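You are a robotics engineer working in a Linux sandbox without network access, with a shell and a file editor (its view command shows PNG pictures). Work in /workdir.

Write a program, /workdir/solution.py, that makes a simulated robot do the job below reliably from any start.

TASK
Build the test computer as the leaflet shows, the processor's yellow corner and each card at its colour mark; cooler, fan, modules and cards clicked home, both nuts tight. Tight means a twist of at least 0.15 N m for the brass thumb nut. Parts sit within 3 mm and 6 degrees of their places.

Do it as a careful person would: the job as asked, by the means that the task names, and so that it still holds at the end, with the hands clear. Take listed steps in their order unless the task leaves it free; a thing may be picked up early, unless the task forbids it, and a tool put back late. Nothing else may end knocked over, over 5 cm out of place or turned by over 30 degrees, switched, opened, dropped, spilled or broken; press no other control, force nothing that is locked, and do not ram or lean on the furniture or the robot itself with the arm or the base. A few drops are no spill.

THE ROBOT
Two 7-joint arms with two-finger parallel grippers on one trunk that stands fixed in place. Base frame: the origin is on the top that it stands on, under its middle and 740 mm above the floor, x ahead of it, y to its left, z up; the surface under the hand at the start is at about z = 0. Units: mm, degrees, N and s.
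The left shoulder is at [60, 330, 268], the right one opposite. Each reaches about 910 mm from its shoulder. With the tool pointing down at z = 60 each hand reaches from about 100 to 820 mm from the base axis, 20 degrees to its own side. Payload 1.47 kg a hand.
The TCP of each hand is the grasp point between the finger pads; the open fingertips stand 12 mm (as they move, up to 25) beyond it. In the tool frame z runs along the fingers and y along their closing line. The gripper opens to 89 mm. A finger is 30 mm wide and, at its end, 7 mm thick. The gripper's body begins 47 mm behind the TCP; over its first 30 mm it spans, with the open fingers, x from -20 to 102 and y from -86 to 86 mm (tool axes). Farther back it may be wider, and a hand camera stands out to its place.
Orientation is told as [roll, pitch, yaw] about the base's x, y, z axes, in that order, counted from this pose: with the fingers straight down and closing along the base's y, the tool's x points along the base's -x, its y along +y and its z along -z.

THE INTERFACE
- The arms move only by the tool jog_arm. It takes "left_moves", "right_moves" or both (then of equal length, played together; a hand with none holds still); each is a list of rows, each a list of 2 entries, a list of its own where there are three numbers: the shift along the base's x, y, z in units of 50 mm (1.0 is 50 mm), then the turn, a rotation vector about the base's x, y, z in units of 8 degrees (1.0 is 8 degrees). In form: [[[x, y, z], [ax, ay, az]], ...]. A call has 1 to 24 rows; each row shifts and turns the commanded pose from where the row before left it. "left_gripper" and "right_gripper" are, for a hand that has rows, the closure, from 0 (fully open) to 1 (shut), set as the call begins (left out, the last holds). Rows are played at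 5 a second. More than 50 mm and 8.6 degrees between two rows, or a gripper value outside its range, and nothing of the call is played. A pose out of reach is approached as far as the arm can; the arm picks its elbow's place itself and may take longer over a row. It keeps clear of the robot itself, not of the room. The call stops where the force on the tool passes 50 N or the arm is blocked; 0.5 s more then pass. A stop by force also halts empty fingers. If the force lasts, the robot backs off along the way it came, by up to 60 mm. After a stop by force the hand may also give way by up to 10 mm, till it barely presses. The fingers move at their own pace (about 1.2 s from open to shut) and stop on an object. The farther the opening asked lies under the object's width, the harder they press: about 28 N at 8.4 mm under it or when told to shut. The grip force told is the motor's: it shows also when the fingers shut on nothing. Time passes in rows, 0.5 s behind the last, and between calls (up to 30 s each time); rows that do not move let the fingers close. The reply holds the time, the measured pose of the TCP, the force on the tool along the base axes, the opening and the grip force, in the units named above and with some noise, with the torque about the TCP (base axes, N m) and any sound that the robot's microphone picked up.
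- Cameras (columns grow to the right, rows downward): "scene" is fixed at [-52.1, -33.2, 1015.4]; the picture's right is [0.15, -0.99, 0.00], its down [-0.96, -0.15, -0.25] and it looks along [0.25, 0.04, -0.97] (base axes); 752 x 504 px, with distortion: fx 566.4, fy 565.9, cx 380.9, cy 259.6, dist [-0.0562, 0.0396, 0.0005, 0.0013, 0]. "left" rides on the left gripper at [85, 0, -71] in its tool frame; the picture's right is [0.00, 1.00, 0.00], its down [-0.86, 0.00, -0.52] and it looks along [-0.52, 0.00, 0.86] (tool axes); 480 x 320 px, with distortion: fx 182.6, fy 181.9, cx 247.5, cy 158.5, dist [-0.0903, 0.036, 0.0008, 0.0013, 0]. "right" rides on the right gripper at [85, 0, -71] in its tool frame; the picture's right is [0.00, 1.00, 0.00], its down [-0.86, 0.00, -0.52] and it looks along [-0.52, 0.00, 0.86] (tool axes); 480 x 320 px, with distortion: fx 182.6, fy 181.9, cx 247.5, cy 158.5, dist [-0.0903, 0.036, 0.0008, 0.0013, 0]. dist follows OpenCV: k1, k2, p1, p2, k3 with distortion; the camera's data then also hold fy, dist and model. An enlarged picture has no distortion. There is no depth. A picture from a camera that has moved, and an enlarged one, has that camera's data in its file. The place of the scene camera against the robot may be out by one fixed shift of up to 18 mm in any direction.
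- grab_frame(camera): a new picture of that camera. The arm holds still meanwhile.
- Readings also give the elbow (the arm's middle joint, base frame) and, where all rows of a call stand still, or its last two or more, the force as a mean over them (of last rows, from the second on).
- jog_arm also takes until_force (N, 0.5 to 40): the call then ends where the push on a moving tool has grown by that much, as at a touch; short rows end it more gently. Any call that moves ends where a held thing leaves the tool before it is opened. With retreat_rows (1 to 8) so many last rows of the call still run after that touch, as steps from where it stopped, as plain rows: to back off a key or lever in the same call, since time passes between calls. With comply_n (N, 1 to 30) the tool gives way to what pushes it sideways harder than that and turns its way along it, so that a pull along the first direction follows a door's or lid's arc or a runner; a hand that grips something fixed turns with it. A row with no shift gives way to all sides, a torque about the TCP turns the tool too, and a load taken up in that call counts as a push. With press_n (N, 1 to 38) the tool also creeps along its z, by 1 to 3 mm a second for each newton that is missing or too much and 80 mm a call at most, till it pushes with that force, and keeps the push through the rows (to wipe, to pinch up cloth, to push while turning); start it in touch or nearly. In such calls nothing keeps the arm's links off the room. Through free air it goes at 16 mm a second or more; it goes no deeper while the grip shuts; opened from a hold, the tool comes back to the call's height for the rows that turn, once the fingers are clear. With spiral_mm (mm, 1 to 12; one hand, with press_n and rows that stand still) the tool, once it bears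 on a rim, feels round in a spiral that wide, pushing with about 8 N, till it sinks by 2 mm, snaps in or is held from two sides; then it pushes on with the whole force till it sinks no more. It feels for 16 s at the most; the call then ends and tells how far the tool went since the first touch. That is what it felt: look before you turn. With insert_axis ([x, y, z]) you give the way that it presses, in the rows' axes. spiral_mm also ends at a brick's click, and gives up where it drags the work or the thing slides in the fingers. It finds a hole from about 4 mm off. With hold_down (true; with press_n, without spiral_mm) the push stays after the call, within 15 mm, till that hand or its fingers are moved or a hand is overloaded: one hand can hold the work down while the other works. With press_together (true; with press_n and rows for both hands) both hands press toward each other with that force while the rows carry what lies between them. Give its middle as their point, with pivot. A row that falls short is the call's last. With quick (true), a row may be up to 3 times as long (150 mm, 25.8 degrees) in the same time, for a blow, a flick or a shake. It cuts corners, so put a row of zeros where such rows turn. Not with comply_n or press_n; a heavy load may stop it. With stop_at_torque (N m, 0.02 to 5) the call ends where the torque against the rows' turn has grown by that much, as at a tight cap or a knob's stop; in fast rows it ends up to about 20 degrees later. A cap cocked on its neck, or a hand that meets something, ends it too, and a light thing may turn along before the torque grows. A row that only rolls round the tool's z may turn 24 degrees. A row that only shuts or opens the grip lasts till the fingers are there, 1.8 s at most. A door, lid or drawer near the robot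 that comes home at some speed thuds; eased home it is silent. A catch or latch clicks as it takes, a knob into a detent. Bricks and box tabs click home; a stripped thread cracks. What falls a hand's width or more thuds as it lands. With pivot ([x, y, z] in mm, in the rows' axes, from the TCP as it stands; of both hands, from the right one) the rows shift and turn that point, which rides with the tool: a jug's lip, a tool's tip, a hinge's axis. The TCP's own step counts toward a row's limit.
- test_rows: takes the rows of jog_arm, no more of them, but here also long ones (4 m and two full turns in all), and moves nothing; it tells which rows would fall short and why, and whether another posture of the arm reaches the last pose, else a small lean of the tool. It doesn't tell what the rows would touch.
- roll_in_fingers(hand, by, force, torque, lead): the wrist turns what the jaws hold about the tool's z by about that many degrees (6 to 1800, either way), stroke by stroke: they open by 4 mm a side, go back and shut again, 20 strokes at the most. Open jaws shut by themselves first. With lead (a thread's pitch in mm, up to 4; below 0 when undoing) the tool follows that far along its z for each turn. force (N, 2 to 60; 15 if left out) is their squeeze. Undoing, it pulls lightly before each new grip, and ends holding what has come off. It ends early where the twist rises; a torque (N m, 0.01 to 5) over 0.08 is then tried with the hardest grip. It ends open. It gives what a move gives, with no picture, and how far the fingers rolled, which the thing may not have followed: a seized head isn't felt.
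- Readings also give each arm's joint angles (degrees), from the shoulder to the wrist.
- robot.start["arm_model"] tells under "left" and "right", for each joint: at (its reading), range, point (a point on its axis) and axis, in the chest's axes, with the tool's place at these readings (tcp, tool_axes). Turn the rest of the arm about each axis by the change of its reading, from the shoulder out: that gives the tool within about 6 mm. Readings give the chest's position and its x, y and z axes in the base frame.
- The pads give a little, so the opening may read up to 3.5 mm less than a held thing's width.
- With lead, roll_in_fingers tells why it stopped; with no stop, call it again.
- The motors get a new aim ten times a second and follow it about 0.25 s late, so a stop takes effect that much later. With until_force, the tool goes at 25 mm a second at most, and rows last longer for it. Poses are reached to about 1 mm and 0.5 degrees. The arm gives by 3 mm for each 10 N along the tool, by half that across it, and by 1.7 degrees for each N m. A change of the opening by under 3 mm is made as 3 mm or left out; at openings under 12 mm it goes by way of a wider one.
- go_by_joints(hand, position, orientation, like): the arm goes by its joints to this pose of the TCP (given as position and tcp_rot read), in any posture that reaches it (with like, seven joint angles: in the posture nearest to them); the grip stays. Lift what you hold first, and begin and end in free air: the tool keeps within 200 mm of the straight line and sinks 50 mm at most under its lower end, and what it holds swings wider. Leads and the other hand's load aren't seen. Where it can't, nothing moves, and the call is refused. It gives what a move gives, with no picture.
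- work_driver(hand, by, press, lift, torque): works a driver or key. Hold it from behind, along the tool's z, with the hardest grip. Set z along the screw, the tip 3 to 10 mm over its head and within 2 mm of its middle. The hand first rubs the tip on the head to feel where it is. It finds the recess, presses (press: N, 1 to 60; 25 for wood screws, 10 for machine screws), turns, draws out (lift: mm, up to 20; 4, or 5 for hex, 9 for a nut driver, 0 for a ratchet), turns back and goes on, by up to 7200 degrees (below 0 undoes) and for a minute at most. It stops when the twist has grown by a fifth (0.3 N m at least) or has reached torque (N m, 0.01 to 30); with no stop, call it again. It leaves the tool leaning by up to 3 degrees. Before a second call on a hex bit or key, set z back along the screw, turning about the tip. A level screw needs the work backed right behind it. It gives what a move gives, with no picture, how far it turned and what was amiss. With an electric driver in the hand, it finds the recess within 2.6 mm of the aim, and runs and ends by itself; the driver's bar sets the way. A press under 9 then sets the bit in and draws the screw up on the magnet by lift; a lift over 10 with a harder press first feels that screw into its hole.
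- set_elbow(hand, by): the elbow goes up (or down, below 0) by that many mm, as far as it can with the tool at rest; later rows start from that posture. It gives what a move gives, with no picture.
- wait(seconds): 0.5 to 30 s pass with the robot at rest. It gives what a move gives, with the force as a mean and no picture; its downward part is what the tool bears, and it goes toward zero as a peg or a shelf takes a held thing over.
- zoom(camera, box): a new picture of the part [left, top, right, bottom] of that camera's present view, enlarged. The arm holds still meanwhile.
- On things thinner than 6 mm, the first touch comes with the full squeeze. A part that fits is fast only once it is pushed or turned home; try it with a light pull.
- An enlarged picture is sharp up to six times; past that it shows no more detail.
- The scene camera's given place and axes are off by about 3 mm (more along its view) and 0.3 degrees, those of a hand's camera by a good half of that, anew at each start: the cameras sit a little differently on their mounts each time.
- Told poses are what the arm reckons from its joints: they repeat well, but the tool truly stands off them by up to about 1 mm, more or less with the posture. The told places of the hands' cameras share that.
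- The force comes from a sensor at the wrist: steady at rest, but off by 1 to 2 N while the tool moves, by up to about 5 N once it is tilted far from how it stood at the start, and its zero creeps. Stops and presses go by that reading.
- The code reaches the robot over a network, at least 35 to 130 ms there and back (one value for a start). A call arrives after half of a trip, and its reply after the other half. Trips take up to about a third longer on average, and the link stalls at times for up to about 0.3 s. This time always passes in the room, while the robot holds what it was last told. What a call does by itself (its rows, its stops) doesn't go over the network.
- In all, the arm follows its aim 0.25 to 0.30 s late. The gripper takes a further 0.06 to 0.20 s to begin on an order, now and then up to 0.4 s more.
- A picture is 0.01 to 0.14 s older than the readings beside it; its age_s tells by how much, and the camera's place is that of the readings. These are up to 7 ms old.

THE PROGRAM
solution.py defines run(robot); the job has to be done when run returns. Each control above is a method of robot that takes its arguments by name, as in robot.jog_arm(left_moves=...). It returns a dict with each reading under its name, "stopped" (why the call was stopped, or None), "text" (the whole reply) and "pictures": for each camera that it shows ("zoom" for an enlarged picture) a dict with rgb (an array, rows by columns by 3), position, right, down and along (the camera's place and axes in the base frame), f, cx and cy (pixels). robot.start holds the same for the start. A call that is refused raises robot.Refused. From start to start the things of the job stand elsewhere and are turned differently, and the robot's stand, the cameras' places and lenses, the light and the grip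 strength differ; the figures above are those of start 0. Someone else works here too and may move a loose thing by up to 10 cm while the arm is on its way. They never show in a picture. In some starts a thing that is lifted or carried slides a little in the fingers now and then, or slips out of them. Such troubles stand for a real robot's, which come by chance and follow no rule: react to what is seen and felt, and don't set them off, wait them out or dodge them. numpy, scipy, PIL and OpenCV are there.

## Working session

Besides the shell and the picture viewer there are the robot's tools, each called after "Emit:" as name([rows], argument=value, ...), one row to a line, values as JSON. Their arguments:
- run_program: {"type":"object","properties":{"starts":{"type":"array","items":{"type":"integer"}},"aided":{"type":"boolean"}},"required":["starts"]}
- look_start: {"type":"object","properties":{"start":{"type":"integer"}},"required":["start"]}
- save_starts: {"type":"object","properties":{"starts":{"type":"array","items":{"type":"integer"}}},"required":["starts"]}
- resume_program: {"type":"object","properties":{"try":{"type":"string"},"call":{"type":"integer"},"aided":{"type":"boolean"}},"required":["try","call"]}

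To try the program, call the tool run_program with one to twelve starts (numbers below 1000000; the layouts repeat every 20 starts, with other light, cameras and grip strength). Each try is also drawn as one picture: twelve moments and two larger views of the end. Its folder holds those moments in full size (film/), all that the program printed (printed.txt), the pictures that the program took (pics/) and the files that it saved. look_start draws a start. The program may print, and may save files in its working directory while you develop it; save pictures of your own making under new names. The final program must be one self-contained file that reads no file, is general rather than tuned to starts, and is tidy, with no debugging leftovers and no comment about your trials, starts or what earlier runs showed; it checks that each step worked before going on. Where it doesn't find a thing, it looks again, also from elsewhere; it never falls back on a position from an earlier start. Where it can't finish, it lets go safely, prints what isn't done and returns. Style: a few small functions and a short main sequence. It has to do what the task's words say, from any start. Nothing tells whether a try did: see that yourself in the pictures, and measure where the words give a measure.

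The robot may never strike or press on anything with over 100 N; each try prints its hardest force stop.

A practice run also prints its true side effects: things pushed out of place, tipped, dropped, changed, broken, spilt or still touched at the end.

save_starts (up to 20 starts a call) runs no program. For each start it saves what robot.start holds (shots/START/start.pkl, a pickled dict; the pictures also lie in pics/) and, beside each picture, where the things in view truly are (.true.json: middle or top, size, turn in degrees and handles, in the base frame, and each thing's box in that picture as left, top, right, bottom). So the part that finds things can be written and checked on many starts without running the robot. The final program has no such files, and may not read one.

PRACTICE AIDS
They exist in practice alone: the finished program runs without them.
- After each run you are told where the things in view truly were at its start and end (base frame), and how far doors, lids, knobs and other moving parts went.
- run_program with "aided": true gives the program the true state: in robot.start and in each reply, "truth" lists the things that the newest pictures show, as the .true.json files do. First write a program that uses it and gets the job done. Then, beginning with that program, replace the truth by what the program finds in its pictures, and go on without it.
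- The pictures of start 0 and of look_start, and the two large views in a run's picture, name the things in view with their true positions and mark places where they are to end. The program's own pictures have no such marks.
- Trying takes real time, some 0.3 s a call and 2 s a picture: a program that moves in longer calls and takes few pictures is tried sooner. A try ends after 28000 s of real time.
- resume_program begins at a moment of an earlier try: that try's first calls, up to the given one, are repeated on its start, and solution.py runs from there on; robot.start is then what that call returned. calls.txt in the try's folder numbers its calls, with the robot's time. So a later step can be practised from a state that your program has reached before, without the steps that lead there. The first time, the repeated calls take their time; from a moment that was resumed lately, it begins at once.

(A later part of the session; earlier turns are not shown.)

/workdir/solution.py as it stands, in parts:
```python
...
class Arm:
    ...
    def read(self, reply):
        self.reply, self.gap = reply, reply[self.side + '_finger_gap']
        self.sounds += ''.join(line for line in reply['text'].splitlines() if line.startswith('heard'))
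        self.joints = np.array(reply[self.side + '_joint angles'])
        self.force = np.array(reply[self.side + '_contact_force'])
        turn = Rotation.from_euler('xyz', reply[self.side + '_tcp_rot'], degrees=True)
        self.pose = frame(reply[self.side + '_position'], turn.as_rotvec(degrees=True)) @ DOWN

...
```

```bash
cd /workdir && cat src/h_* src/i_* src/j_*
```

```text
# ---------------------------------------------------------------- taking the parts

LEANS = range(-30, 76, 5)    # about the closing line; above 0 the hand's camera is on the upper side


def holds(arm, width):
    return max(0.87 * width - 2, 0.7) < arm.gap < width + 3


def lowest(tool, gap):
    return apply(tool, skin(hand_boxes(gap), 200))[:, 2].min()


def loose_grips(part):
    """Grips for a part that lies askew: as deep as its bed allows, and leaning toward its own upright."""
    kind, bed = part.kind, part.bed
    tip, asides = fingertip(kind.width), np.linspace(-0.4, 0.4, 5) * part.shape.radius
    for yaw, pitch, aside, higher in itertools.product(kind.grip_yaws, range(-180, 180, 10), asides, (0, 4, 8)):
        tool = part.pose @ upright(*kind.core, yaw) @ DOWN @ frame(turn=(0, pitch, 0)) @ frame((aside, 0, 15 - tip))
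        lean, askew = np.degrees(np.arcsin(tool[2, :2].clip(-1, 1)))
        if tool[2, 2] < 0 and -32 < lean < 50 and abs(askew) < 35:
            tool = backed(tool, max(bed + 2 - lowest(tool, kind.width), 0) + higher)
            x, _, z = apply(inv(tool), part.middle)
            depth, left = tip - z, max(LEANS[0] - pitch, pitch - 55, 0)
            if depth > 0:
                worth = 3 * min(depth, 12) - abs(x) + x * np.sin(np.radians(pitch)) * 1.5
                yield worth - left - 0.1 * abs(pitch) - 0.2 * abs(lean) - abs(askew), inv(part.pose) @ tool


def edge_grips(part):
    """Grips across a lying board, level or at its slant, and to one side so that the other hand has room."""
    half, far = -part.kind.core[2], min(38, part.shape.boxes[0, 4] - 11)
    for aside, roll, pitch in itertools.product({-far, -22, 22, far}, (-90, 90), (-90, 90)):
        tips = part.pose @ frame(part.kind.core + (0, aside, 0), (roll, 0, 0)) @ frame(turn=(0, pitch, 0))
        slant, level = tilt_of(tips @ DOWN), upright(*tips[:3, 3], yaw_of(tips @ DOWN)) @ DOWN
        for worth, pose in (-slant, tips), (5 - slant, raised(level, -half * abs(tips[2, 1]) * (slant > 8))):
            if slant < (45 if pose is tips else 20):
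                yield worth + abs(aside) / 2, inv(part.pose) @ pose @ frame((0, 0, -fingertip(2 * half)))


def grips_beside(part, held):
    """The grips for fitting a board that keep clear of a hand that holds it so."""
    hand, fingers = [(held, hand_boxes(part.kind.width_in(held)))], skin(hand_boxes(20), 8)
    return [(worth, grip) for worth, grip in part.kind.grips() if distance_to(hand, apply(grip, fingers)).min() > 3]


def room_onward(room, arm, part, grip):
    """The room at the seat for this grip, or for the other hand if the part has to be passed to it."""
    if not is_edgewise(grip):
        return best_seat(room, arm, part, grip)[0]
    return 25 * any(best_seat(room, room.other(arm), part, second)[0] > 0 for _, second in grips_beside(part, grip))


def best_grip(room, part, grips, arms, for_seat=True):
    """The arm, grip and first posture that leave most room at the part, and at its seat if it is to go there."""
    best, pose = (-1e3, None), part.gripped_pose
    for worth, grip in sorted(grips, key=by_worth, reverse=True):
        if worth < best[0]:
            break
        shut = 5 + 10 * room.hand_room(pose @ grip, part.kind.width_in(grip) + 2, part)
        for arm in arms:
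            failures = sum(arm is other and alike(pose @ grip, tool) for other, tool in part.failed)
            most = worth - 0.02 * abs(pose[1, 3] - arm.chain.points[0, 1]) - 12 * failures
            needed = max(25 + best[0] - most, TOO_TIGHT)
            if needed < min(25, shut):
                margin, posture = approach(room, arm, part, pose, grip)
                if for_seat and margin > needed:
                    margin = min(margin, room_onward(room, arm, part, grip))
                if margin > needed:
                    best = most + min(margin, shut, 25) - 25, (arm, grip, posture)
    return best[1]


def reach_for(room, part, arm, grip, posture):
    """Closes in on the part, looking again at each stage, till the fingers are round it."""
    def tool():
        return part.gripped_pose @ grip

    views, deeper = [], 8 * is_edgewise(grip)    # beside a lying board the fingers go down till they touch
    note('pick', arm.side, 'tilt', tilt_of(part.pose), 'tool tilt', tilt_of(tool() @ DOWN), 'mid', apply(inv(grip), part.shape.middle)) #DEV
    arm.travel(posture, above(backed(tool(), 50), part, inv(grip)))
    arm.grip(part.kind.opening_for(grip))
    clear = min(apply(part.pose, part.shape.skin)[:, 2].max() + 12 - lowest(tool(), arm.gap), 50)
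    for span, doubt in (40, 3), (5, 1):
        views.append(arm.look(part.middle, part.shape.span + span))
        if not measure_waiting(room, part, views, doubt):
            raise Trouble('it is not where it was')
        arm.glide(backed(tool(), clear), until_force=8)
    arm.glide(backed(tool(), 3), within=0.7, until_force=6)
    if arm.touch(backed(tool(), -deeper)) > 2.5 + deeper:
        raise Trouble('the fingers met something')
    if deeper:
        note('edge', (inv(tool()) @ arm.pose)[:3, 3], arm.force) #DEV
        arm.jog(backed(arm.pose, fingertip(part.kind.width_in(grip)) - fingertip(arm.gap) - 1))


def pick(room, part, arm, grip, posture):
    part.failed.append((arm, part.gripped_pose @ grip))
    reach_for(room, part, arm, grip, posture)
    arm.grip(0)
    if not holds(arm, part.kind.width_in(grip)):
        raise Trouble('the fingers missed it')
    part.failed.pop()
    part.base, part.place = arm, frame((inv(arm.pose) @ part.gripped_pose @ grip)[:3, 3] * (1, 0, 1)) @ inv(grip)


def free_spots(room, part):
    """Places on the table with much room round them and in easy reach of both hands, each after its worth."""
    spots = MAP[35:115:5, 40:261:5].reshape(-1, 2) @ np.eye(2, 3) + 5 * UP
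    free = distance_to(room.obstacles(part), spots) - part.shape.radius
    away = np.linalg.norm(spots[:, None, :2] - [arm.chain.points[0, :2] for arm in room.arms], axis=2)
    worth = np.minimum(free, 70) - 0.3 * np.maximum(np.abs(away - 480) - 170, 0).sum(1) - 1e3 * (free < 15)
    for _ in range(8):
        best = worth.argmax()
        yield worth[best], spots[best] * (1, 1, 0)
        worth[np.linalg.norm(spots - spots[best], axis=1) < 50] -= 100


def lay_down(room, arm, part):
    """Sets the held part on a free place of the table, as nearly upright as the hand can."""
    def choices():
        spots = list(free_spots(room, part))
        for lean in LEANS:
            tool = DOWN @ frame(turn=(0, lean, 0))
            bottom = apply(tool @ part.place, part.shape.hull)[:, 2].min()
            drop = max(bottom + 1.5 - lowest(tool, arm.gap), 0)
            tool = frame(-apply(tool @ part.place, part.shape.middle) * (1, 1, 0) + (drop - bottom) * UP) @ tool
            for (worth, spot), yaw in itertools.product(spots, range(0, 360, 30)):
                yield worth / 3 - tilt_of(tool @ part.place) - drop - 0.1 * abs(lean), upright(*spot, yaw) @ tool

    for _, tool in sorted(choices(), key=by_worth, reverse=True):
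        margin, posture = approach(room, arm, part, tool @ part.place, inv(part.place))
        if margin > 12:
            break
    else:
        raise Trouble('there is no room to set it down')
    note('lay', tool[:3, 3], 'tool tilt', tilt_of(tool @ DOWN), 'part tilt', tilt_of(tool @ part.place), 'margin', margin) #DEV
    arm.travel(posture, above(backed(tool, 50), part, part.place))
    arm.glide(backed(tool, 25), within=3, until_force=8)
    arm.touch(backed(tool, -3), 2.5)
    part.set(part.pose, None)
    arm.grip(arm.gap + 12)
    arm.rise()


def hand_over(room, giver, part):
    """Passes a board that is held by its edges to the other hand, which takes its faces; else lays it down."""
    held, mirror = inv(part.place), giver.chain.mirror
    slant = frame(turn=(-45 * mirror, 0, 0)) @ upright(0, 0, 0, 90 * mirror * np.sign(held[0, 2]))
    meetings = [upright(340, 0, 290, yaw) @ slant @ held for yaw in (0, -15, 15, -30, 30)]
    giver.go(max(meetings, key=lambda tool: min(giver.posture_for([tool])[1], 20)))
    choice = best_grip(room, part, grips_beside(part, held), [room.other(giver)])
    if not choice:
        return lay_down(room, giver, part)
    try:
        pick(room, part, *choice)
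        part.ready = True
    finally:
        idle = room.other(part.base)
        idle.grip(idle.gap + 14)
        idle.jog(idle.aim @ frame((0, 0, -110)), 15)
        idle.park()


def drag(arm, tool, shift):
    """Sets the shut fingertips on a thing, with the tool at about this pose, and drags it by the shift."""
    arm.glide(above(tool), gap=0)
    arm.glide(raised(tool, 8), until_force=8)
    arm.touch(raised(tool, -8), 2.5)
    arm.yield_through([STILL] * 2 + [[list((shift + 1.5 * unit(shift)) / 20 / 50), [0, 0, 0]]] * 20, press_n=3)
    arm.rise()


def drag_clear(room, part):
    """Drags a part that no hand can take toward where there is more room."""
    points, solids = apply(part.pose, part.shape.skin) + 2.5 * UP, room.obstacles(part)
    top = max(points[np.linalg.norm((points - part.middle)[:, :2], axis=1) < 10, 2]) - 2.5
    around = np.c_[circle(*part.middle[:2], part.shape.radius + 12, 24), np.full(24, part.bed + 3)]

    def worth(shift):
        way = np.concatenate([points + shift * share for share in (0.3, 0.6, 1)])
        far = np.linalg.norm(part.middle + shift - (330, 0, 0))
        return (distance_to(solids, around + shift) > 0).sum() - (distance_to(solids, way) < 0).sum() - far / 15

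    def choices():
        for arm, yaw in itertools.product(room.arms, range(0, 360, 30)):
            tool = upright(*part.middle[:2], top + fingertip(0), yaw) @ DOWN
            way = [above(tool), tool, frame(shift) @ tool]
            posture, margin = arm.posture_for(way)
            yield min(margin, *(5 + 10 * room.hand_room(pose, 0, part) for pose in way[1:])), arm, tool, posture

    shift = max(np.c_[circle(0, 0, 40, 16), np.zeros(16)], key=worth)
    margin, arm, tool, posture = max(choices(), key=by_worth)
    note('drag', arm.side, shift, 'margin', margin) #DEV
    if margin < TOO_TIGHT:
        raise Trouble('no hand can get at it')
    arm.travel(posture, above(tool))
    drag(arm, tool, shift)
    part.place = frame(shift) @ part.place


def fetch(room, part):
    """Picks the part up, if possible in a grip in which it can be fitted."""
    if not part.found:
        search_elsewhere(room, part)
    if part.base is None:
        inspect(room, part)
    room.before, is_board = overlook(room), part.kind.is_board
    stands = tilt_of(part.pose) < (60 if is_board else 30)
    choice = stands and best_grip(room, part, part.kind.grips(), room.arms)
    part.ready = bool(choice)
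    choice = choice or best_grip(room, part, edge_grips(part) if is_board else loose_grips(part), room.arms, is_board)
    if choice:
        pick(room, part, *choice)
        part.base.rise()
    elif part.base is None and not (stands and is_board):
        drag_clear(room, part)
    else:
        raise Trouble('no hand can take it to its place')


def take(room, part):
    """Gets the part into a hand, in a grip in which it can be fitted; first rights, moves or passes it if need be."""
    for _ in range(9):
        if part.base not in room.arms:
            fetch(room, part)
        elif part.ready:
            return
        elif part.kind.is_board:
            hand_over(room, part.base, part)
        else:
            lay_down(room, part.base, part)
    raise Trouble('it cannot be got into a good grip')


# ---------------------------------------------------------------- fitting the parts

SLIDES = (1.5, 0.3, 1.5, 0.3, 2, 0.3), (4, 0.3, 7, 0.3, 4, 0.3), (5, 0.3, 7, 0.3, 14, 0.3)    # in the fingers
PAD = frame((0, 0, 17))
TWIST = 0.22    # N m, for the nuts


def measure_held(part, views, fingers):
    """Corrects the part's place in the fingers, where it may have slid."""
    best, weights = Match(None, SURE - 0.05, 0), (1, 0.03, 1, 8, 1, 0.03) if part.kind.is_board else 1
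    for doubt in SLIDES:
        match = fit(part.shape, views, Guess(fingers @ part.place, fingers @ PAD, np.array(doubt) * weights), [])
        best = match if match.share > best.share + 0.05 else best
        if best.share > 0.75:
            break
    if best.pose is None:
        raise Trouble('it is not seen in the fingers')
    part.place = inv(fingers) @ best.pose
    if part.kind.is_board:
        tilt = np.degrees(np.arcsin(part.place[1, 2]))
        note('tilt', tilt) #DEV
        part.place = PAD @ frame(turn=(-tilt, 0, 0)) @ inv(PAD) @ part.place


def show(room, arm, part):
    """Shows a board to the other hand's camera, since its own sees it edge on; a card's colour tells its seat."""
    mirror = arm.chain.mirror
    arm.go(upright(330, 30 * mirror, 290, 180 - 17.4 * mirror) @ DOWN)
    view = room.other(arm).look(apply(arm.pose, (0, 0, 28)), part.shape.radius + 15)
    fingers, share, _ = fit(FINGER_BACKS, [view], Guess(arm.pose, arm.pose, (1.5, 0.01, 1.5, 0.01, 0.01, 0.01)), [])
    if share < SURE:
        raise Trouble('the fingers are not to be seen')
    view.hand = [(fingers, hand_boxes(arm.gap))]
    measure_held(part, [view], fingers)
    if part.shape is CARD:
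        pose, faces = fingers @ part.place, np.mgrid[-1:2:2, -50:51:10, -54:0:6].reshape(3, -1).T
        part.seat = room.marks[main_colour([view], apply(pose, faces), [(pose, CARD.boxes)])]


def stud_offset(room, arm, part):
    """By how much the part's stud, or the one nearer to the camera, stands off its place on the chassis."""
    tips = [room.chassis.pose @ upright(*stud, 118) for stud in STUDS if abs(stud[0] - part.seat[0]) < 100]
    tip = min(tips, key=lambda tip: np.linalg.norm((tip - arm.pose @ arm.mount)[:3, 3]))
    pose, share, _ = fit(STUD, [arm.look(tip[:3, 3], 25)], Guess(tip, tip, (1.5, 1.5, 0.2, 0.01, 0.01, 0.01)), [])
    return frame((inv(tip) @ pose)[:3, 3] * (share > 0.6))


def line_up(room, arm, part):
    """Brings the part to just over its seat, measuring both on the way; gives the seat's pose on the chassis."""
    def seated():
        return room.chassis.pose @ seat @ inv(part.place)

    def measure_both(views, doubt):
        if not measure(room, room.chassis, views, doubt):
            raise Trouble('the chassis is not where it was')
        if not part.kind.is_board:
            measure_held(part, [arm.look(part.middle, part.shape.span + 10)] if len(views) > 1 else views, arm.pose)

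    if part.kind.is_board:
        show(room, arm, part)
    margin, posture, seat = best_seat(room, arm, part, inv(part.place))
    note('seat', margin, yaw_of(seat)) #DEV
    if margin < 2 * TOO_TIGHT:
        if not part.kind.is_board:
            lay_down(room, arm, part)
        raise Trouble('its seat cannot be reached in this grip')
    arm.travel(posture, above(backed(seated(), 50), part, part.place))
    measure_both(*arm.look_twice(apply(room.chassis.pose, part.seat), 110), (2.5, 2.5, 1.5, 0.1, 0.1, 1))
    if part.shape in (BAR, NUT):
        seat = stud_offset(room, arm, part) @ seat
    arm.glide(above(seated(), part, part.place), within=2)
    arm.glide(raised(seated(), part.kind.entry + 10), until_force=8)
    measure_both([arm.look(apply(room.chassis.pose, part.seat), 75)], (0.3, 0.3, 0.2, 0.05, 0.05, 0.1))
    arm.glide(raised(seated(), part.kind.entry + 2), within=0.5, until_force=6)
    return seat


def click_in(arm, part, seated):
    arm.sounds = ''
    height = arm.touch(raised(seated, -4)) - 4
    note('touch', height) #DEV
    if height > 4 and not part.kind.is_board:
        arm.feel_round()
        arm.relax()
        note('felt', (inv(seated) @ arm.pose)[:3, 3]) #DEV
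    arm.bear_down(part.kind.force, seated[2, 3] - 4, 6 * part.kind.is_board)
    arm.ease()
    note('press', arm.clicked(), (inv(seated) @ arm.pose)[:3, 3]) #DEV
    return arm.clicked()


def feel_in(arm, part, seated):
    """Lowers the part till it, or the fingers, come to rest; tries a little to the side while it sits on a rim."""
    for x, y in (0, 0), *circle(0, 0, 1.2, 4), *circle(0, 0, 2.2, 8):
        arm.glide(frame((x, y, part.kind.entry + 2)) @ seated, 4, within=0.5)
        height = arm.touch(frame((x, y, -4)) @ seated) - 4
        note('touch', height) #DEV
        if height < 7.5:
            arm.ease()
            return True
    return False


def start_thread(arm, part, seated):
    """Feels the nut onto its stud and turns it under a light push; a light pull shows whether the thread took it."""
    unloaded = arm.force
    height = arm.touch(raised(seated, 0))
    arm.feel_round()
    note('touch', height, 'sank to', (inv(seated) @ arm.pose)[:3, 3]) #DEV
    start = arm.aim
    arm.twist(STROKE, press_n=6)
    arm.relax()
    arm.jog(raised(arm.aim, 3), 1)
    note('pull', arm.force - unloaded) #DEV
    if unloaded[2] - arm.force[2] < 3:
        return False
    arm.ease()
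    arm.grip(part.kind.width + 10)
    arm.jog(start)
    return True


def put(room, part):
    """Puts the held part in its place and lets go of it."""
    arm, insert = part.base, click_in if part.kind.force else start_thread if part.shape is NUT else feel_in
    for _ in range(2):
        seat = line_up(room, arm, part)
        if insert(arm, part, room.chassis.pose @ seat @ inv(part.place)):
            part.base, part.place = room.chassis, seat
            arm.grip(part.kind.width + 8)
            return arm
        arm.rise()
    if not part.kind.is_board:
        lay_down(room, arm, part)
    raise Trouble('it did not go in')


def return_to(room, part):
    """Brings a hand back over a part that is on its seat; its fingers go round a nut."""
    _, grip = next(part.kind.grips())
    _, posture, seat, arm = max(((*best_seat(room, arm, part, grip), arm) for arm in room.arms), key=by_worth)
    arm.travel(posture, above(backed(room.chassis.pose @ seat @ grip, 50), part, inv(grip)))
    if part.shape is NUT:
        part.place = seat
        if not measure(room, part, *arm.look_twice(part.middle, 45), (2, 2, 4, 0.3, 0.3, 0.1)):
            part.lose()
            raise Trouble('it is not on its stud')
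        reach_for(room, part, arm, raised(grip, 3), posture)
        part.place = seat
    return arm


def tighten(part, arm):
    """Runs the nut down its stud, stroke by stroke, till it bears the twist without turning."""
    start = upright(*arm.pose[:2, 3], part.pose[2, 3] + 6.5 + fingertip(part.kind.width), yaw_of(arm.pose @ DOWN)) @ DOWN
    for _ in range(30):
        arm.glide(start, within=2)
        arm.yield_through([STILL] * 4, gap=0, comply_n=2)
        tight = holds(arm, part.kind.width) and arm.twist(STROKE, stop_at_torque=TWIST)
        note('T', arm.reply[arm.side + '_wrist_torque']) #DEV
        arm.play([STILL], part.kind.width + 8)
        if tight:
            return
    raise Trouble('it does not get tight')


def check_seat(room, part, arm):
    """Measures a part that has been let go against the chassis, from the same two places."""
    seat = part.place
    for _ in range(4):
        arm.grip(OPEN)
        wide, close = arm.look_twice(part.middle, 110, part.shape.span + 15)
        seen = measure(room, room.chassis, wide, (1, 1, 0.3, 0.05, 0.05, 0.5))
        seen = seen and measure(room, part, close, (2.5, 2.5, 1.5, 2, 2, 2))
        off = inv(seat) @ part.place
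        note('check', off[:3, 3], turn_between(np.eye(4), off)) #DEV
        if seen and np.abs(off[:3, 3]).max() < 2 and tilt_of(off) < (1.6 if part.shape is PROCESSOR else 3):
            return
        if not seen or part.shape is not PROCESSOR:
            break
        lid = upright(*apply(part.pose, (0, 0, 4.6 + fingertip(0))), yaw_of(arm.pose @ DOWN)) @ DOWN
        drag(arm, lid, (room.chassis.pose @ seat - part.pose)[:3, 3] * (1, 1, 0))
    if part.shape is NUT:
        part.place = seat
    else:
        part.set(part.pose, None)
    raise Trouble('it does not sit right')


# ---------------------------------------------------------------- the job

PATIENCE = 12    # troubles with one kind of part


def draw_back(room):
    """Sees what the hands still hold, and lifts them clear of the work."""
    for arm in room.arms:
        arm.call('wait', seconds=0.5)
        arm.aim, load = arm.pose, arm.load()
        if load and not holds(arm, load.kind.width_in(inv(load.place))):
            load.lose()
        if not arm.load() and arm.gap < OPEN - 10:
            arm.grip(arm.gap + 10)
        arm.rise()


def install(room, part):
    if part.base is room.chassis:
        arm = return_to(room, part)
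    else:
        take(room, part)
        arm = put(room, part)
    if part.shape is NUT:
        tighten(part, arm)
    arm.rise()
    if not part.kind.force:
        check_seat(room, part, arm)


def persist(room, parts):
    """Installs parts of one kind, in any order. After any trouble it looks at everything afresh and tries again."""
    troubles, troubled = 0, False
    while parts and troubles < PATIENCE:
        try:
            if troubled:
                draw_back(room)
                if parts[0].base is None:
                    parts[0].lose()
            if troubled or not room.marks:
                survey(room)
            if parts[0].base is None and troubles % 2 == 0 and troubled:
                parts.append(parts.pop(0))    # another one may be in its way
            troubled = False
            install(room, parts[0])
            parts.pop(0).done = True
        except (Trouble, room.robot.Refused) as trouble:
            print(f'{parts[0].name}: {trouble}')
            troubles, troubled = troubles + 1, True
    return not parts


def finish(room):
    """Sets down what a hand still holds and takes both hands away from the work."""
    try:
        draw_back(room)
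        for arm in room.arms:
            if arm.load():
                lay_down(room, arm, arm.load())
            arm.park()
    except (Trouble, room.robot.Refused) as trouble:
        print(f'While drawing back: {trouble}')


def run(robot):
    room = Room(robot)
    built = all(persist(room, [part for part in room.parts if part.name == name]) for name in KINDS)
    finish(room)
    print('The computer is built.' if built else 'Not done: ' + ', '.join(p.name for p in room.parts if not p.done))
```

```bash
cd /workdir && cat dev/x7.py dev/log.py dev/build.py dev/sum.py dev/l.sh dev/g3.py dev/ed.py dev/dv.py
```

```text
def note(*a): print('  *',*[np.round(x,2) if isinstance(x,float) else x for x in a])
_install,_survey,_overlook,_rise,_travel=install,survey,overlook,Arm.rise,Arm.travel
def survey(room):
    _survey(room); k='s%d'%_G['n']; checkpoint(room,k); note('surveyed',k,[p.name for p in room.parts if not p.found])
def overlook(room):
    w=_overlook(room); _G['cp']['wide%d'%_G['n']]={a.side:_keep(v) for a,v in w.items()}; return w
def install(room,part):
    k=room.parts.index(part)
    if _G.get('k')!=k:
        _G['k']=k; print('==',k,part.name,'call',_G['n']); checkpoint(room,k if k not in _G['cp'] else 'p%d'%_G['n'])
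    _install(room,part)
def _drop(arm,how):
    part=arm.load(); k=part and arm.room.parts.index(part); D=globals().get('DROP',{})
    if D.get(k,'')[:1]==how and part.ready:
        spec=D.pop(k); note('DROP',spec); return float(spec[1:] or 0)
def _let(arm):
    arm.grip(arm.gap+14); arm.call('wait',seconds=1); arm.grip(0); raise Trouble('dropped on purpose')
def rise(arm):
    h=_drop(arm,'l')
    if h: arm.jog(raised(arm.aim,h),10); arm.jog(frame((3,3,0))@arm.aim); _let(arm)
    _rise(arm)
def travel(arm,posture,goal):
    f=_drop(arm,'t') if arm.load() and (not arm.load().kind.is_board or abs(arm.aim[2,3]-290)<1) else None
    if f:
        p=arm.joints+(posture-arm.joints)*f; pose=arm.chain.tools(p[None])[0]; _travel(arm,p,pose); _let(arm)
    _travel(arm,posture,goal)
Arm.rise,Arm.travel=rise,travel
def run(robot):
    robot=Log(robot); t0=_tm.time(); left=[]
    try:
        room,resumed=make_room(robot); print('== - start call',_G['n'])
        todo=[p for k,p in enumerate(room.parts) if not p.done and k not in globals().get('SKIP',()) and k<=globals().get('LAST',99)]
        all(persist(room,[p for p in todo if p.name==name]) for name in KINDS)
        left=[room.parts.index(p) for p in todo if not p.done]; finish(room)
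    except Exception: _tb.print_exc(); left.append('crash')
    _save(); print('RESULT',left or 'built','real %.0f cpu %.0f'%(_tm.time()-t0,_tm.process_time()),*['%s %d/%.0f'%(k[:3],*v) for k,v in _G['time'].items()],' '*1700+'.')
import pickle as _pk, time as _tm, traceback as _tb
np.set_printoptions(precision=2,suppress=True,linewidth=170)
_STD=('stops so far','clock','left_','right_','chest','head pan','left joints allow','right joints allow')
class Log:
    def __init__(s,robot): s._r=robot; s.start=robot.start; s.Refused=robot.Refused; s.n=0; s.truth=robot.start.get('truth')
    def __getattr__(s,name):
        def call(**k):
            t=_tm.time()
            try: r=getattr(s._r,name)(**k); c=_G['time'].setdefault(name,[0,0]); c[0]+=1; c[1]+=_tm.time()-t
            except s._r.Refused as e: print('  REFUSED',name,e); raise
            s.n+=1; _G['n']=s.n
            if r.get('truth'): s.truth=_G['truth']=r['truth']
            side=k.get('hand') or ('left' if 'left_moves' in k else 'right' if 'right_moves' in k else None)
            if side:
                extra=[l for l in r['text'].split('\n') if l and not l.startswith(_STD)]
                o={a:b for a,b in k.items() if not a.endswith('_moves') and a not in('hand','position','orientation','like','insert_axis')}
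                o={a.split('_')[-1]:(round(b,2) if isinstance(b,float) else b) for a,b in o.items()}
                print('  #%d %.0fs %s %s %s p%s r%s F%s g%.1f/%.0f %s %s'%(s.n,r['clock'],name[:3],side[0],o or '',r[side+'_position'],r[side+'_tcp_rot'],r[side+'_contact_force'],r[side+'_finger_gap'],r[side+'_grasp_force'],[round(x) for x in r[side+'_joint angles']] if name[0]!='j' else '',' | '.join(extra)[:400]))
            return r
        return call
_G={'time':{},'n':0,'fits':[],'cp':{}}
_NAMES={id(v):k for k,v in globals().items() if isinstance(v,Shape)}
def _keep(v):
    if not hasattr(v,'_d'): v._d=dict(rgb=v.rgb.astype(np.uint8),f=v.f,cx=v.centre[0],cy=v.centre[1],camera=v.camera,hand=v.hand)
    return v._d
_fit=fit
def fit(shape,views,guess,solids):
    pose,share,_=r=_fit(shape,views,guess,solids)
    if _G.get('quiet'): return r
    D=inv(guess.pivot)@pose@inv(guess.pose)@guess.pivot; name=_NAMES.get(id(shape),'?')
    print('  fit#%d'%len(_G['fits']),name,'%.2f'%share,np.r_[D[:3,3],turn_between(np.eye(4),D)])
    _G['fits'].append(dict(name=name,n=_G['n'],prior=guess.pose,pivot=guess.pivot,pose=pose,share=share,doubt=guess.doubt,solids=solids,views=[_keep(v) for v in views]))
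    return r
def _quiet(f,label):
    def g(*a):
        q=_G.get('quiet'); _G['quiet']=True; t=_tm.process_time()
        try: r=f(*a)
        finally: _G['quiet']=q
        label(a,r,_tm.process_time()-t); return r
    return g
def _rec(a,m,t):
    room,part,views,place=a; w,pose=m
    print('  rec#%d'%len(_G['fits']),_NAMES[id(part.shape)],'%.2f'%w,'x%d'%len(views),apply(pose,part.shape.middle).round(),'tilt %.0f'%tilt_of(pose))
    _G['fits'].append(dict(name=_NAMES[id(part.shape)],n=_G['n'],place=place,pose=pose,share=w,solids=room.solids(part),views=[_keep(v) for v in views],truth=_G.get('truth')))
recognise=_quiet(recognise,_rec)
def _save(): _pk.dump(_G['fits'],open('fits.pkl','wb')); _pk.dump(_G['cp'],open('cp.pkl','wb'))
def _slim(start): return {k:({s:{a:b for a,b in p.items() if a!='rgb'} for s,p in v.items()} if k=='pictures' else v) for k,v in start.items()}
def checkpoint(room,key):
    nodes=room.things+room.arms
    plain=lambda o:{k:v for k,v in vars(o).items() if isinstance(v,(np.ndarray,bool,int,float,tuple))}
    _G['cp'][key]=_pk.loads(_pk.dumps(dict(n=_G['n'],start=_G['start'],nodes=[plain(o) for o in nodes],bases=[None if t.base is None else nodes.index(t.base) for t in room.things],room={'leaflet':room.leaflet,'marks':room.marks},calibrated=[a.mount is not a.told_mount for a in room.arms],key=key)))
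def make_room(robot):
    if 'CP' not in globals():
        _G['start']=_slim(robot.start); return Room(robot),False
    now=robot.start; robot.start=_G['start']=CP['start']; room=Room(robot); robot.start=now; nodes=room.things+room.arms
    for o,d in zip(nodes,CP['nodes']): vars(o).update(d)
    for t,b in zip(room.things,CP['bases']): t.base=None if b is None else nodes[b]
    for a in room.arms: a.read(now)
    vars(room).update(CP['room']); robot.n=_G['n']=CP['n']
    return room,True

def note(*a): print('  *',*[np.round(x,2) if isinstance(x,float) else x for x in a])
import sys,glob,pickle,base64,zlib,re
parts=sorted(glob.glob('/workdir/src/[a-y]_*.py')); args=sys.argv[1:]
text=''.join(open(p).read() for p in parts)
if not args: text=''.join(l for l in text.splitlines(True) if not l.rstrip().endswith('#DEV'))
if '--resume' in args:
    i=args.index('--resume'); run,key=args[i+1:i+3]; del args[i:i+3]
    cps=pickle.load(open('/workdir/runs/%s/cp.pkl'%run,'rb')); cp=cps[int(key) if key.isdigit() else key]
    text+='\nimport pickle,base64,zlib\nCP=pickle.loads(zlib.decompress(base64.b64decode(%r)))\n'%base64.b64encode(zlib.compress(pickle.dumps(cp))).decode()
    print('resume at call',cp['n'])
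for extra in args: text+='\n\n'+(open(extra).read() if extra.endswith('.py') else extra)+'\n'
open('/workdir/solution.py','w').write(text)
print(len(text.splitlines()),'lines')
import sys,re,glob
pre=sys.argv[1] if len(sys.argv)>1 else sorted(glob.glob('runs/*'))[-1][5:8]
only=sys.argv[2] if len(sys.argv)>2 else None   # 'bad' = only parts with trouble, or regex of part heads
for d in sorted(glob.glob('runs/%s*'%pre)):
    out=''; strokes=0
    for l in open(d+'/printed.txt'):
        l=re.sub(r"stops so far: \d+, the hardest at \d+ N( \| )?","",l.rstrip("\n")); t=l.strip()
        if t in('','.'): continue
        if l.startswith('=='): out+='\n@'+l[3:].replace('memory module','mem').replace(' call ','#')+':'; continue
        if l.startswith('RESULT'): out+='\n@'+t[:120].strip(); continue
        m=re.match(r'fit#(\d+) (\S+) ([\d.]+) \[(.*)\]',t)
        if m:
            v=[float(x) for x in m[4].split()]; big=max(map(abs,v))
            out+=' %s%d'%(m[2][0]+m[2][-1].lower(),round(100*float(m[3])))+('(#%s %s)'%(m[1],','.join('%.0f'%x for x in v)) if (big>4.5 or float(m[3])<.5) and m[2]!='?' else ''); continue
        m=re.match(r'#(\d+) (\d+)s (\w+) (\w) (.*)',t)
        if m:
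            if "'gripper': 1.0}" in t: out+=' [g%s]'%(re.search(r' g([\d.]+)',t)[1])
            ex=re.split(r' g[\d.]+/\d+ ?(?:\[[^\]]*\])? ?',t)[-1].strip()
            ex=re.sub(r'stopped in row \d+ \(\w+ hand\): the force on the tool changed by as much[^|]*','' if "'force': 4" in t or "'force': 2.5" in t else 'TOUCH',ex).replace('heard: snap','').replace('; the commanded pose is now the measured one','').strip(' |')
            if ex: out+=' <#%s %s>'%(m[1],ex[:150])
            continue
        t=re.sub(r'\s+',' ',t); t=re.sub(r'(\d\.\d)\d+',r'\1',t) if not t.startswith(('* T','rec')) else t
        t=t.replace(', ',',').replace('[ ','[').replace(' ]',']').replace('. ',' ').replace('.]',']')
        if t.startswith('* T '): out+=' T%.0f'%(100*float(t.strip(']').split(',')[-1])); continue
        if t.startswith('* surveyed'): out=re.sub(r'( (\?\?|[A-Z][a-z])\d+)+(?=( rec#.*)?$)','',out)
        out+=' '+(t[2:] if t.startswith('*') else '{%s}'%t if t.startswith('rec') else '\n   !! '+t+'\n     ')[:400]
    out=re.sub(r'( \[g2[23]\.[0-9]\] T-?[0-9]+){2,}',' T..',out); out=re.sub(r' <#\d+ [^>]*(torque|spiral|sank|twist|felt|press)[^>]*>','',out)
    blocks=out.split('\n@')
    if only=='bad': blocks=[b for b in blocks if '!!' in b or '<#' in b or b.startswith('RESULT')]
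    elif only: blocks=[b for b in blocks if re.match(only,b) or b.startswith('RESULT')]
    print('#####',d[5:],'\n'.join(b[:int(sys.argv[3]) if len(sys.argv)>3 else 2500] for b in blocks))
#!/bin/bash
# l.sh RUN FROM TO : log lines between two call numbers
awk -v a=$2 -v b=$3 '/^  #[0-9]+ /{n=substr($1,2)+0} n>=a&&n<=b' /workdir/runs/$1*/printed.txt | sed -E "s/stops so far: [0-9]+, the hardest at [0-9]+ N//; s/; the commanded pose is now the measured one//; s/, /,/g; s/the force on the tool changed by as much.*/TOUCH/; s/'pivot': \[[^]]*\]//; s/np.float64//g; s/ +/ /g" | cut -c1-${4:-170}
from dv import *
ims=[]
for spec in sys.argv[1:]:
    run,names=spec.split(':'); F=fits(run+'*')
    for name in names.split(','):
      for k,f in enumerate(F):
        if name=='rec' and 'place' in f or f['name']==name or name==str(k):
            for d in f['views']:
                v=viewof(d); im=draw(v,[(shape_of(f['name']),f['pose'])],2,f['solids'])
                cv2.putText(im,'%s %d %s %.2f t%.0f'%(run[-3:],k,f['name'],f['share'],tilt_of(f['pose'])),(3,20),0,.7,(255,255,0),2); ims.append(im)
if len(ims)>4: ims=[cv2.resize(im,None,fx=2/3,fy=2/3,interpolation=cv2.INTER_AREA) for im in ims]
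montage(ims[:12],2 if len(ims)<=4 else 3,'v/a.png')
def sub(path,old,new,n=1):
    path=path if '/' in path else __import__('glob').glob('/workdir/src/%s_*.py'%path)[0]
    s=open(path).read(); assert s.count(old)==n,(path,old,s.count(old)); open(path,'w').write(s.replace(old,new))
def between(path,a,b,new):
    path=path if '/' in path else __import__('glob').glob('/workdir/src/%s_*.py'%path)[0]
    s=open(path).read(); i=s.index(a); j=s.index(b,i+1) if b else len(s); open(path,'w').write(s[:i]+new+s[j:])
import sys,glob,pickle,time,json
sys.path[:0]=['/workdir']
exec(''.join(open(p).read() for p in sorted(glob.glob('/workdir/src/[a-z]_*.py'))))
from tools import montage
np.set_printoptions(precision=2,suppress=True,linewidth=170)
def camof(p):
    C=frame(p['position']); C[:3,:3]=np.c_[p['right'],p['down'],p['along']]; return C
def delta(A,B):
    D=inv(A)@B; return np.r_[D[:3,3],turn_between(np.eye(4),D)]
def draw(v,items,scale=2,solids=[]):
    im=cv2.resize(v.rgb.astype(np.uint8),None,fx=scale,fy=scale,interpolation=cv2.INTER_CUBIC)
    for shape,pose in items:
        P,n,s=v.edges(shape,pose,solids)
        if not len(P): continue
        u=v.project(apply(pose,P)); m,f=v.nearest_edges(u,n,s,1.5)
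        for a,mm,ff in zip(u,m,f):
            cv2.circle(im,tuple(np.round((a+.5)*scale-.5).astype(int).tolist()),1,(0,255,0) if ff and abs(mm)<.5 else (255,255,0) if ff and abs(mm)<1 else (255,0,255),-1)
    return im
def shape_of(n): return globals()[n]
def guess_of(f): return Guess(f['prior'],f['pivot'],f['doubt'])
def viewof(d): return View(d,d['camera'],d['hand'])
def fits(run): return pickle.load(open(glob.glob('/workdir/runs/%s/fits.pkl'%run)[0],'rb'))
class _R:
    class Refused(Exception): pass
def room_at(run,key):
    CP=pickle.load(open('/workdir/runs/%s/cp.pkl'%run,'rb'))[key]
    r=_R(); r.start=CP['start']; room=Room(r); nodes=room.things+room.arms
    for o,d in zip(nodes,CP['nodes']): vars(o).update(d)
    for t,b in zip(room.things,CP['bases']): t.base=None if b is None else nodes[b]
    vars(room).update(CP['room']); return room
def data(run): return pickle.load(open('/workdir/runs/%s/data.pkl'%run,'rb'))
NAMES={'processor':'processor','cooler':'processor cooler','fan':'cooler fan','regulator':'regulator module','memory module':'memory module','card':'card','clamp bar':'clamp bar','nut':'brass thumb nut','chassis':'test computer chassis','chip holder':'chip holder','card holder':'card holder'}
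EXTRA={5:[dict(name='brass thumb nut',centre=[166,-312,11],yaw=140,tilt=90)]}
def truth_of(layout):
    T={}
    for f in glob.glob('/workdir/shots/%d/pics/*.true.json'%layout):
        d=json.load(open(f)); d=d if isinstance(d,list) else d.get('things',d)
        for t in d: T[(t['name'],tuple(t['centre']))]=t
    return list(T.values())
```

```bash
cd /workdir && export PYTHONPATH=$PYTHONPATH:dev && python3 dev/build.py dev/log.py dev/x7.py && python3 -c "import ast;ast.parse(open('solution.py').read())"
```

```text
1931 lines
```

Emit:
run_program(starts=[70,71,72,73], aided=true)

```text
start 70: the program ran to its end; ended at 1959 s after 927 calls; force stops 0; side effects: none; picture: runs/046_start70/film.png
truly, at the start (base frame, mm): test computer chassis middle [301.0, 25.0, 59.0], turned 167.0 degrees; processor middle [331.0, -190.0, 22.0], turned -94.0 degrees; clamp bar middle [354.0, 239.0, 23.0], turned -14.0 degrees; processor cooler middle [401.0, -211.0, 35.0], turned -94.0 degrees; cooler fan middle [325.0, -262.0, 20.0], turned -94.0 degrees; regulator module middle [389.0, -320.0, 33.0], turned -94.0 degrees; memory module middle [274.0, -211.0, 28.0], turned -94.0 degrees; memory module middle [242.0, -208.0, 28.0], turned -94.0 degrees; video card middle [386.0, 372.0, 52.0], turned -104.0 degrees; sound card middle [376.0, 329.0, 52.0], turned -104.0 degrees; modem card middle [365.0, 285.0, 52.0], turned -104.0 degrees; brass thumb nut middle [251.0, -372.0, 8.0], turned 72.0 degrees; brass thumb nut middle [187.0, -291.0, 8.0], turned 47.0 degrees; computer leaflet middle [617.0, 22.0, 133.0], turned -93.0 degrees; chip holder middle [336.0, -251.0, 14.0], turned -94.0 degrees; card holder middle [373.0, 307.0, 14.0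], turned -104.0 degrees
truly, at the end (base frame, mm): test computer chassis middle [298.0, 27.0, 59.0], turned 167.0 degrees; processor middle [238.0, 16.0, 26.0], turned 166.0 degrees; clamp bar middle [323.0, -71.0, 102.0], turned 166.0 degrees; processor cooler middle [238.0, 16.0, 42.0], turned 167.0 degrees; cooler fan middle [238.0, 16.0, 65.0], turned 166.0 degrees; regulator module middle [178.0, 30.0, 39.0], turned 167.0 degrees; memory module middle [245.0, 104.0, 32.0], turned 167.0 degrees; memory module middle [250.0, 127.0, 32.0], turned -13.0 degrees; video card middle [378.0, -19.0, 59.0], turned 167.0 degrees; sound card middle [339.0, -10.0, 60.0], turned 167.0 degrees; modem card middle [299.0, 0.0, 59.0], turned 167.0 degrees; brass thumb nut middle [394.0, -89.0, 113.0], turned 132.0 degrees; brass thumb nut middle [254.0, -55.0, 113.0], turned -100.0 degrees
8.8/0  
  #915 1949s jog l  p[406.7, -65.7, 168.3] r[0.2, 0.2, 146.4] F[-0.3, 0.8, 0.5] g88.8/0  
  #918 1951s jog l  p[378.4, -107.3, 168.4] r[0.2, 0.2, 146.4] F[-0.1, 1.0, 0.7] g88.8/0  
  fit#174 CHASSIS 0.80 [-0.66  1.22  0.01 -0.    0.    0.01]
  fit#175 NUT 0.85 [-0.33  0.02 -0.02  0.   -0.14  0.03]
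  * check [ 0.11  0.29 -0.02] [-0.14  0.04  0.03]
  #923 1955s go_ r  p[345.3, -349.8, 499.9] r[-0.1, 0.2, -180.0] F[0.3, -1.3, 0.3] g88.8/0 [14, -27, -10, 96, -5, 111, 3] 
  #924 1957s go_ l  p[423.0, 85.1, 400.8] r[-11.0, 7.3, 161.1] F[-0.6, 0.9, 0.7] g88.8/0 [45, -9, -3, 100, -14, 87, 24] 
  #925 1959s go_ l  p[345.1, 349.7, 500.0] r[0.2, 0.3, 179.9] F[-0.5, 0.7, 0.5] g88.8/0 [55, -36, -30, 95, -19, 115, 21] 
RESULT built real 1401 cpu 197 zoo 205/94 go_ 151/185 jog 557/894 wai 12/8                                                                                                                                                                                                                                                                                                                                                                                                                                                                                                                                                                                                                                                                                                                                                                                                                                                                                                                                                                                                                                                                                                                                                                                                                                                                                                                                                                                                                                                                                                                                                                                                                                                                                                                                                                     .

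start 71: the program ran to its end; ended at 1410 s after 722 calls; force stops 0; side effects: none; picture: runs/046_start71/film.png
truly, at the start (base frame, mm): test computer chassis middle [343.0, 6.0, 59.0], turned -95.0 degrees; processor middle [325.0, -195.0, 22.0], turned -90.0 degrees; clamp bar middle [330.0, 242.0, 23.0], turned 13.0 degrees; processor cooler middle [397.0, -210.0, 35.0], turned -90.0 degrees; cooler fan middle [325.0, -267.0, 20.0], turned -90.0 degrees; regulator module middle [393.0, -320.0, 33.0], turned -90.0 degrees; memory module middle [270.0, -220.0, 28.0], turned -90.0 degrees; memory module middle [238.0, -220.0, 28.0], turned -90.0 degrees; video card middle [300.0, 376.0, 52.0], turned -77.0 degrees; sound card middle [310.0, 332.0, 52.0], turned -77.0 degrees; modem card middle [320.0, 288.0, 52.0], turned -77.0 degrees; brass thumb nut middle [254.0, -364.0, 11.0], turned 179.0 degrees; brass thumb nut middle [303.0, -327.0, 18.0], turned 90.0 degrees; chip holder middle [335.0, -255.0, 14.0], turned -90.0 degrees; computer leaflet middle [618.0, 2.0, 133.0], turned -85.0 degrees; card holder middle [317.0, 311.0, 14.0], turned -77.0 degrees
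truly, at the end (base frame, mm): test computer chassis middle [343.0, 7.0, 59.0], turned -95.0 degrees; processor middle [363.0, -52.0, 26.0], turned -95.0 degrees; clamp bar middle [437.0, 46.0, 102.0], turned -94.0 degrees; processor cooler middle [363.0, -51.0, 42.0], turned -95.0 degrees; cooler fan middle [363.0, -51.0, 65.0], turned -95.0 degrees; regulator module middle [358.0, -113.0, 39.0], turned -95.0 degrees; memory module middle [275.0, -58.0, 33.0], turned -95.0 degrees; memory module middle [251.0, -56.0, 32.0], turned 85.0 degrees; video card middle [377.0, 93.0, 59.0], turned -95.0 degrees; sound card middle [374.0, 52.0, 59.0], turned -95.0 degrees; modem card middle [370.0, 12.0, 59.0], turned -95.0 degrees; brass thumb nut middle [431.0, -25.0, 113.0], turned 28.0 degrees; brass thumb nut middle [443.0, 118.0, 113.0], turned -14.0 degrees
 g88.9/0  
  #712 1402s jog l  p[455.8, -31.7, 168.2] r[0.0, 0.3, 72.1] F[1.1, -0.9, 0.7] g88.9/0  
  #715 1403s jog l  p[408.0, -15.6, 167.7] r[0.0, 0.3, 72.1] F[1.1, -1.1, 0.7] g88.9/0  
  fit#133 CHASSIS 0.91 [-0.05 -0.06  0.02 -0.    0.   -0.06]
  fit#134 NUT 0.77 [ 0.01 -0.29  0.12 -0.53 -0.14 -0.04]
  * check [-0.29 -0.23  0.12] [-0.42  0.36 -0.04]
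  #720 1407s go_ r  p[345.1, -349.5, 500.0] r[0.1, -0.1, -179.7] F[0.2, 0.4, 0.0] g88.9/0 [15, -27, -11, 96, -5, 111, 3] 
  #721 1408s go_ l  p[422.4, 126.9, 390.6] r[-13.0, -1.7, 124.7] F[1.1, -0.6, 0.6] g88.9/0 [36, -14, 0, 106, -13, 85, -18] 
  #722 1410s go_ l  p[344.9, 350.0, 500.4] r[0.1, 0.2, -179.9] F[1.1, -1.1, 0.4] g88.9/0 [55, -36, -30, 95, -19, 115, 21] 
RESULT built real 1023 cpu 96 zoo 148/59 go_ 97/105 jog 475/737 wai 2/1                                                                                                                                                                                                                                                                                                                                                                                                                                                                                                                                                                                                                                                                                                                                                                                                                                                                                                                                                                                                                                                                                                                                                                                                                                                                                                                                                                                                                                                                                                                                                                                                                                                                                                                                                                     .

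start 72: the program ran to its end; ended at 1392 s after 1010 calls; force stops 0; side effects: none; picture: runs/046_start72/film.png
truly, at the start (base frame, mm): test computer chassis middle [196.0, 111.0, 59.0], turned -90.0 degrees; processor middle [283.0, -116.0, 22.0], turned -99.0 degrees; clamp bar middle [223.0, 328.0, 23.0], turned -10.0 degrees; processor cooler middle [351.0, -142.0, 35.0], turned -99.0 degrees; cooler fan middle [352.0, -14.0, 6.0], turned -85.0 degrees; regulator module middle [330.0, -250.0, 33.0], turned -99.0 degrees; memory module middle [224.0, -132.0, 28.0], turned -99.0 degrees; memory module middle [192.0, -127.0, 28.0], turned -99.0 degrees; video card middle [248.0, 463.0, 52.0], turned -100.0 degrees; sound card middle [240.0, 419.0, 52.0], turned -100.0 degrees; modem card middle [232.0, 374.0, 52.0], turned -100.0 degrees; brass thumb nut middle [185.0, -234.0, 18.0], turned 81.0 degrees; brass thumb nut middle [227.0, -253.0, 18.0], turned -20.0 degrees; computer leaflet middle [563.0, 121.0, 133.0], turned -90.0 degrees; chip holder middle [283.0, -177.0, 14.0], turned -99.0 degrees; card holder middle [239.0, 397.0, 14.0], turned -100.0 degrees
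truly, at the end (base frame, mm): test computer chassis middle [196.0, 111.0, 59.0], turned -90.0 degrees; processor middle [221.0, 55.0, 26.0], turned -90.0 degrees; clamp bar middle [300.0, -441.0, 4.0], turned 90.0 degrees; processor cooler middle [221.0, 55.0, 42.0], turned -90.0 degrees; cooler fan middle [221.0, 55.0, 65.0], turned 90.0 degrees; regulator module middle [221.0, -7.0, 39.0], turned -90.0 degrees; video card middle [222.0, 200.0, 59.0], turned -90.0 degrees; sound card middle [222.0, 160.0, 60.0], turned -90.0 degrees; modem card middle [223.0, 118.0, 60.0], turned -90.0 degrees; brass thumb nut middle [185.0, -231.0, 18.0], turned 82.0 degrees; brass thumb nut middle [228.0, -250.0, 18.0], turned -19.0 degrees; chip holder middle [283.0, -173.0, 14.0], turned -99.0 degrees
s jog l {'force': 8} p[300.0, -430.4, 58.5] r[0.0, -25.0, -90.3] F[-0.6, -0.4, 0.3] g14.0/28  
  #1007 1386s jog l {'force': 2.5} p[300.3, -430.3, 32.3] r[-0.1, -24.9, -90.3] F[-0.6, -0.1, 1.4] g14.0/28  stopped in row 17 (left hand): the force on the tool changed by as much as was asked; the commanded pose now lies on the row's line, as far along as the tool got
  #1008 1388s jog l {'gripper': 0.71} p[300.3, -430.3, 32.3] r[-0.1, -24.9, -90.3] F[-0.5, 0.1, 0.7] g26.0/0  
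  #1009 1390s jog l  p[300.4, -430.6, 52.4] r[0.0, -24.9, -90.3] F[-0.7, -0.3, 0.6] g26.0/0  
  #1010 1392s jog l  p[300.2, -429.9, 173.0] r[0.0, -25.0, -90.3] F[-0.2, -0.1, 0.4] g26.0/0  
While drawing back: the left arm has no free way
RESULT [9, 10, 11] real 1170 cpu 179 zoo 347/160 go_ 185/204 jog 444/584 wai 34/22                                                                                                                                                                                                                                                                                                                                                                                                                                                                                                                                                                                                                                                                                                                                                                                                                                                                                                                                                                                                                                                                                                                                                                                                                                                                                                                                                                                                                                                                                                                                                                                                                                                                                                                                                                     .

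start 73: the program ran to its end; ended at 1676 s after 848 calls; force stops 0; side effects: none; picture: runs/046_start73/film.png
truly, at the start (base frame, mm): test computer chassis middle [245.0, 77.0, 59.0], turned -26.0 degrees; processor middle [268.0, -151.0, 22.0], turned -100.0 degrees; clamp bar middle [303.0, 290.0, 23.0], turned -9.0 degrees; processor cooler middle [336.0, -178.0, 35.0], turned -100.0 degrees; cooler fan middle [256.0, -222.0, 20.0], turned -100.0 degrees; regulator module middle [314.0, -286.0, 33.0], turned -100.0 degrees; memory module middle [209.0, -166.0, 28.0], turned -100.0 degrees; memory module middle [178.0, -161.0, 28.0], turned -100.0 degrees; video card middle [324.0, 425.0, 52.0], turned -99.0 degrees; sound card middle [317.0, 381.0, 52.0], turned -99.0 degrees; modem card middle [310.0, 337.0, 52.0], turned -99.0 degrees; brass thumb nut middle [224.0, -277.0, 18.0], turned 80.0 degrees; computer leaflet middle [564.0, 64.0, 133.0], turned -93.0 degrees; chip holder middle [268.0, -212.0, 14.0], turned -100.0 degrees; card holder middle [317.0, 359.0, 14.0], turned -99.0 degrees
truly, at the end (base frame, mm): test computer chassis middle [244.0, 77.0, 59.0], turned -26.0 degrees; processor middle [306.0, 75.0, 26.0], turned -26.0 degrees; clamp bar middle [241.0, 180.0, 102.0], turned 154.0 degrees; processor cooler middle [306.0, 76.0, 42.0], turned -26.0 degrees; cooler fan middle [306.0, 76.0, 65.0], turned -26.0 degrees; regulator module middle [362.0, 49.0, 39.0], turned -26.0 degrees; memory module middle [281.0, -9.0, 33.0], turned -26.0 degrees; memory module middle [271.0, -31.0, 32.0], turned -26.0 degrees; video card middle [176.0, 140.0, 59.0], turned -26.0 degrees; sound card middle [213.0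, 123.0, 59.0], turned -26.0 degrees; modem card middle [249.0, 105.0, 60.0], turned -26.0 degrees; brass thumb nut middle [305.0, 148.0, 113.0], turned -117.0 degrees; brass thumb nut middle [175.0, 211.0, 113.0], turned 36.0 degrees
8.9/0  
  #837 1666s jog l  p[286.6, 131.8, 168.4] r[-0.1, -0.2, -42.4] F[1.0, -0.4, -0.1] g88.9/0  
  #840 1668s jog l  p[320.2, 168.6, 168.1] r[-0.1, -0.2, -42.4] F[0.6, -0.5, 0.3] g88.9/0  
  fit#164 CHASSIS 0.86 [ 0.19  0.75 -0.02  0.   -0.    0.01]
  fit#165 NUT 0.85 [-0.12 -0.11 -0.44  0.28  0.06  0.05]
  * check [-0.08 -0.12 -0.44] [0.22 0.18 0.05]
  #845 1672s go_ r  p[345.2, -349.9, 500.3] r[-0.1, -0.1, -179.8] F[1.1, 1.0, 2.2] g88.9/0 [15, -27, -11, 96, -5, 111, 3] 
  #846 1674s go_ l  p[319.1, 174.1, 390.6] r[4.8, -0.3, -122.8] F[0.7, -0.2, 0.1] g88.9/0 [26, -37, 3, 124, 2, 88, 86] 
  #847 1676s go_ l  p[345.0, 350.7, 500.1] r[0.1, -0.1, 180.0] F[0.5, -0.4, 0.2] g88.9/0 [55, -35, -31, 94, -19, 116, 21] 
RESULT built real 1280 cpu 216 zoo 187/92 go_ 125/150 jog 527/794 wai 8/4                                                                                                                                                                                                                                                                                                                                                                                                                                                                                                                                                                                                                                                                                                                                                                                                                                                                                                                                                                                                                                                                                                                                                                                                                                                                                                                                                                                                                        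                                                                                                                                                                                                                                                                                                                                             .
```

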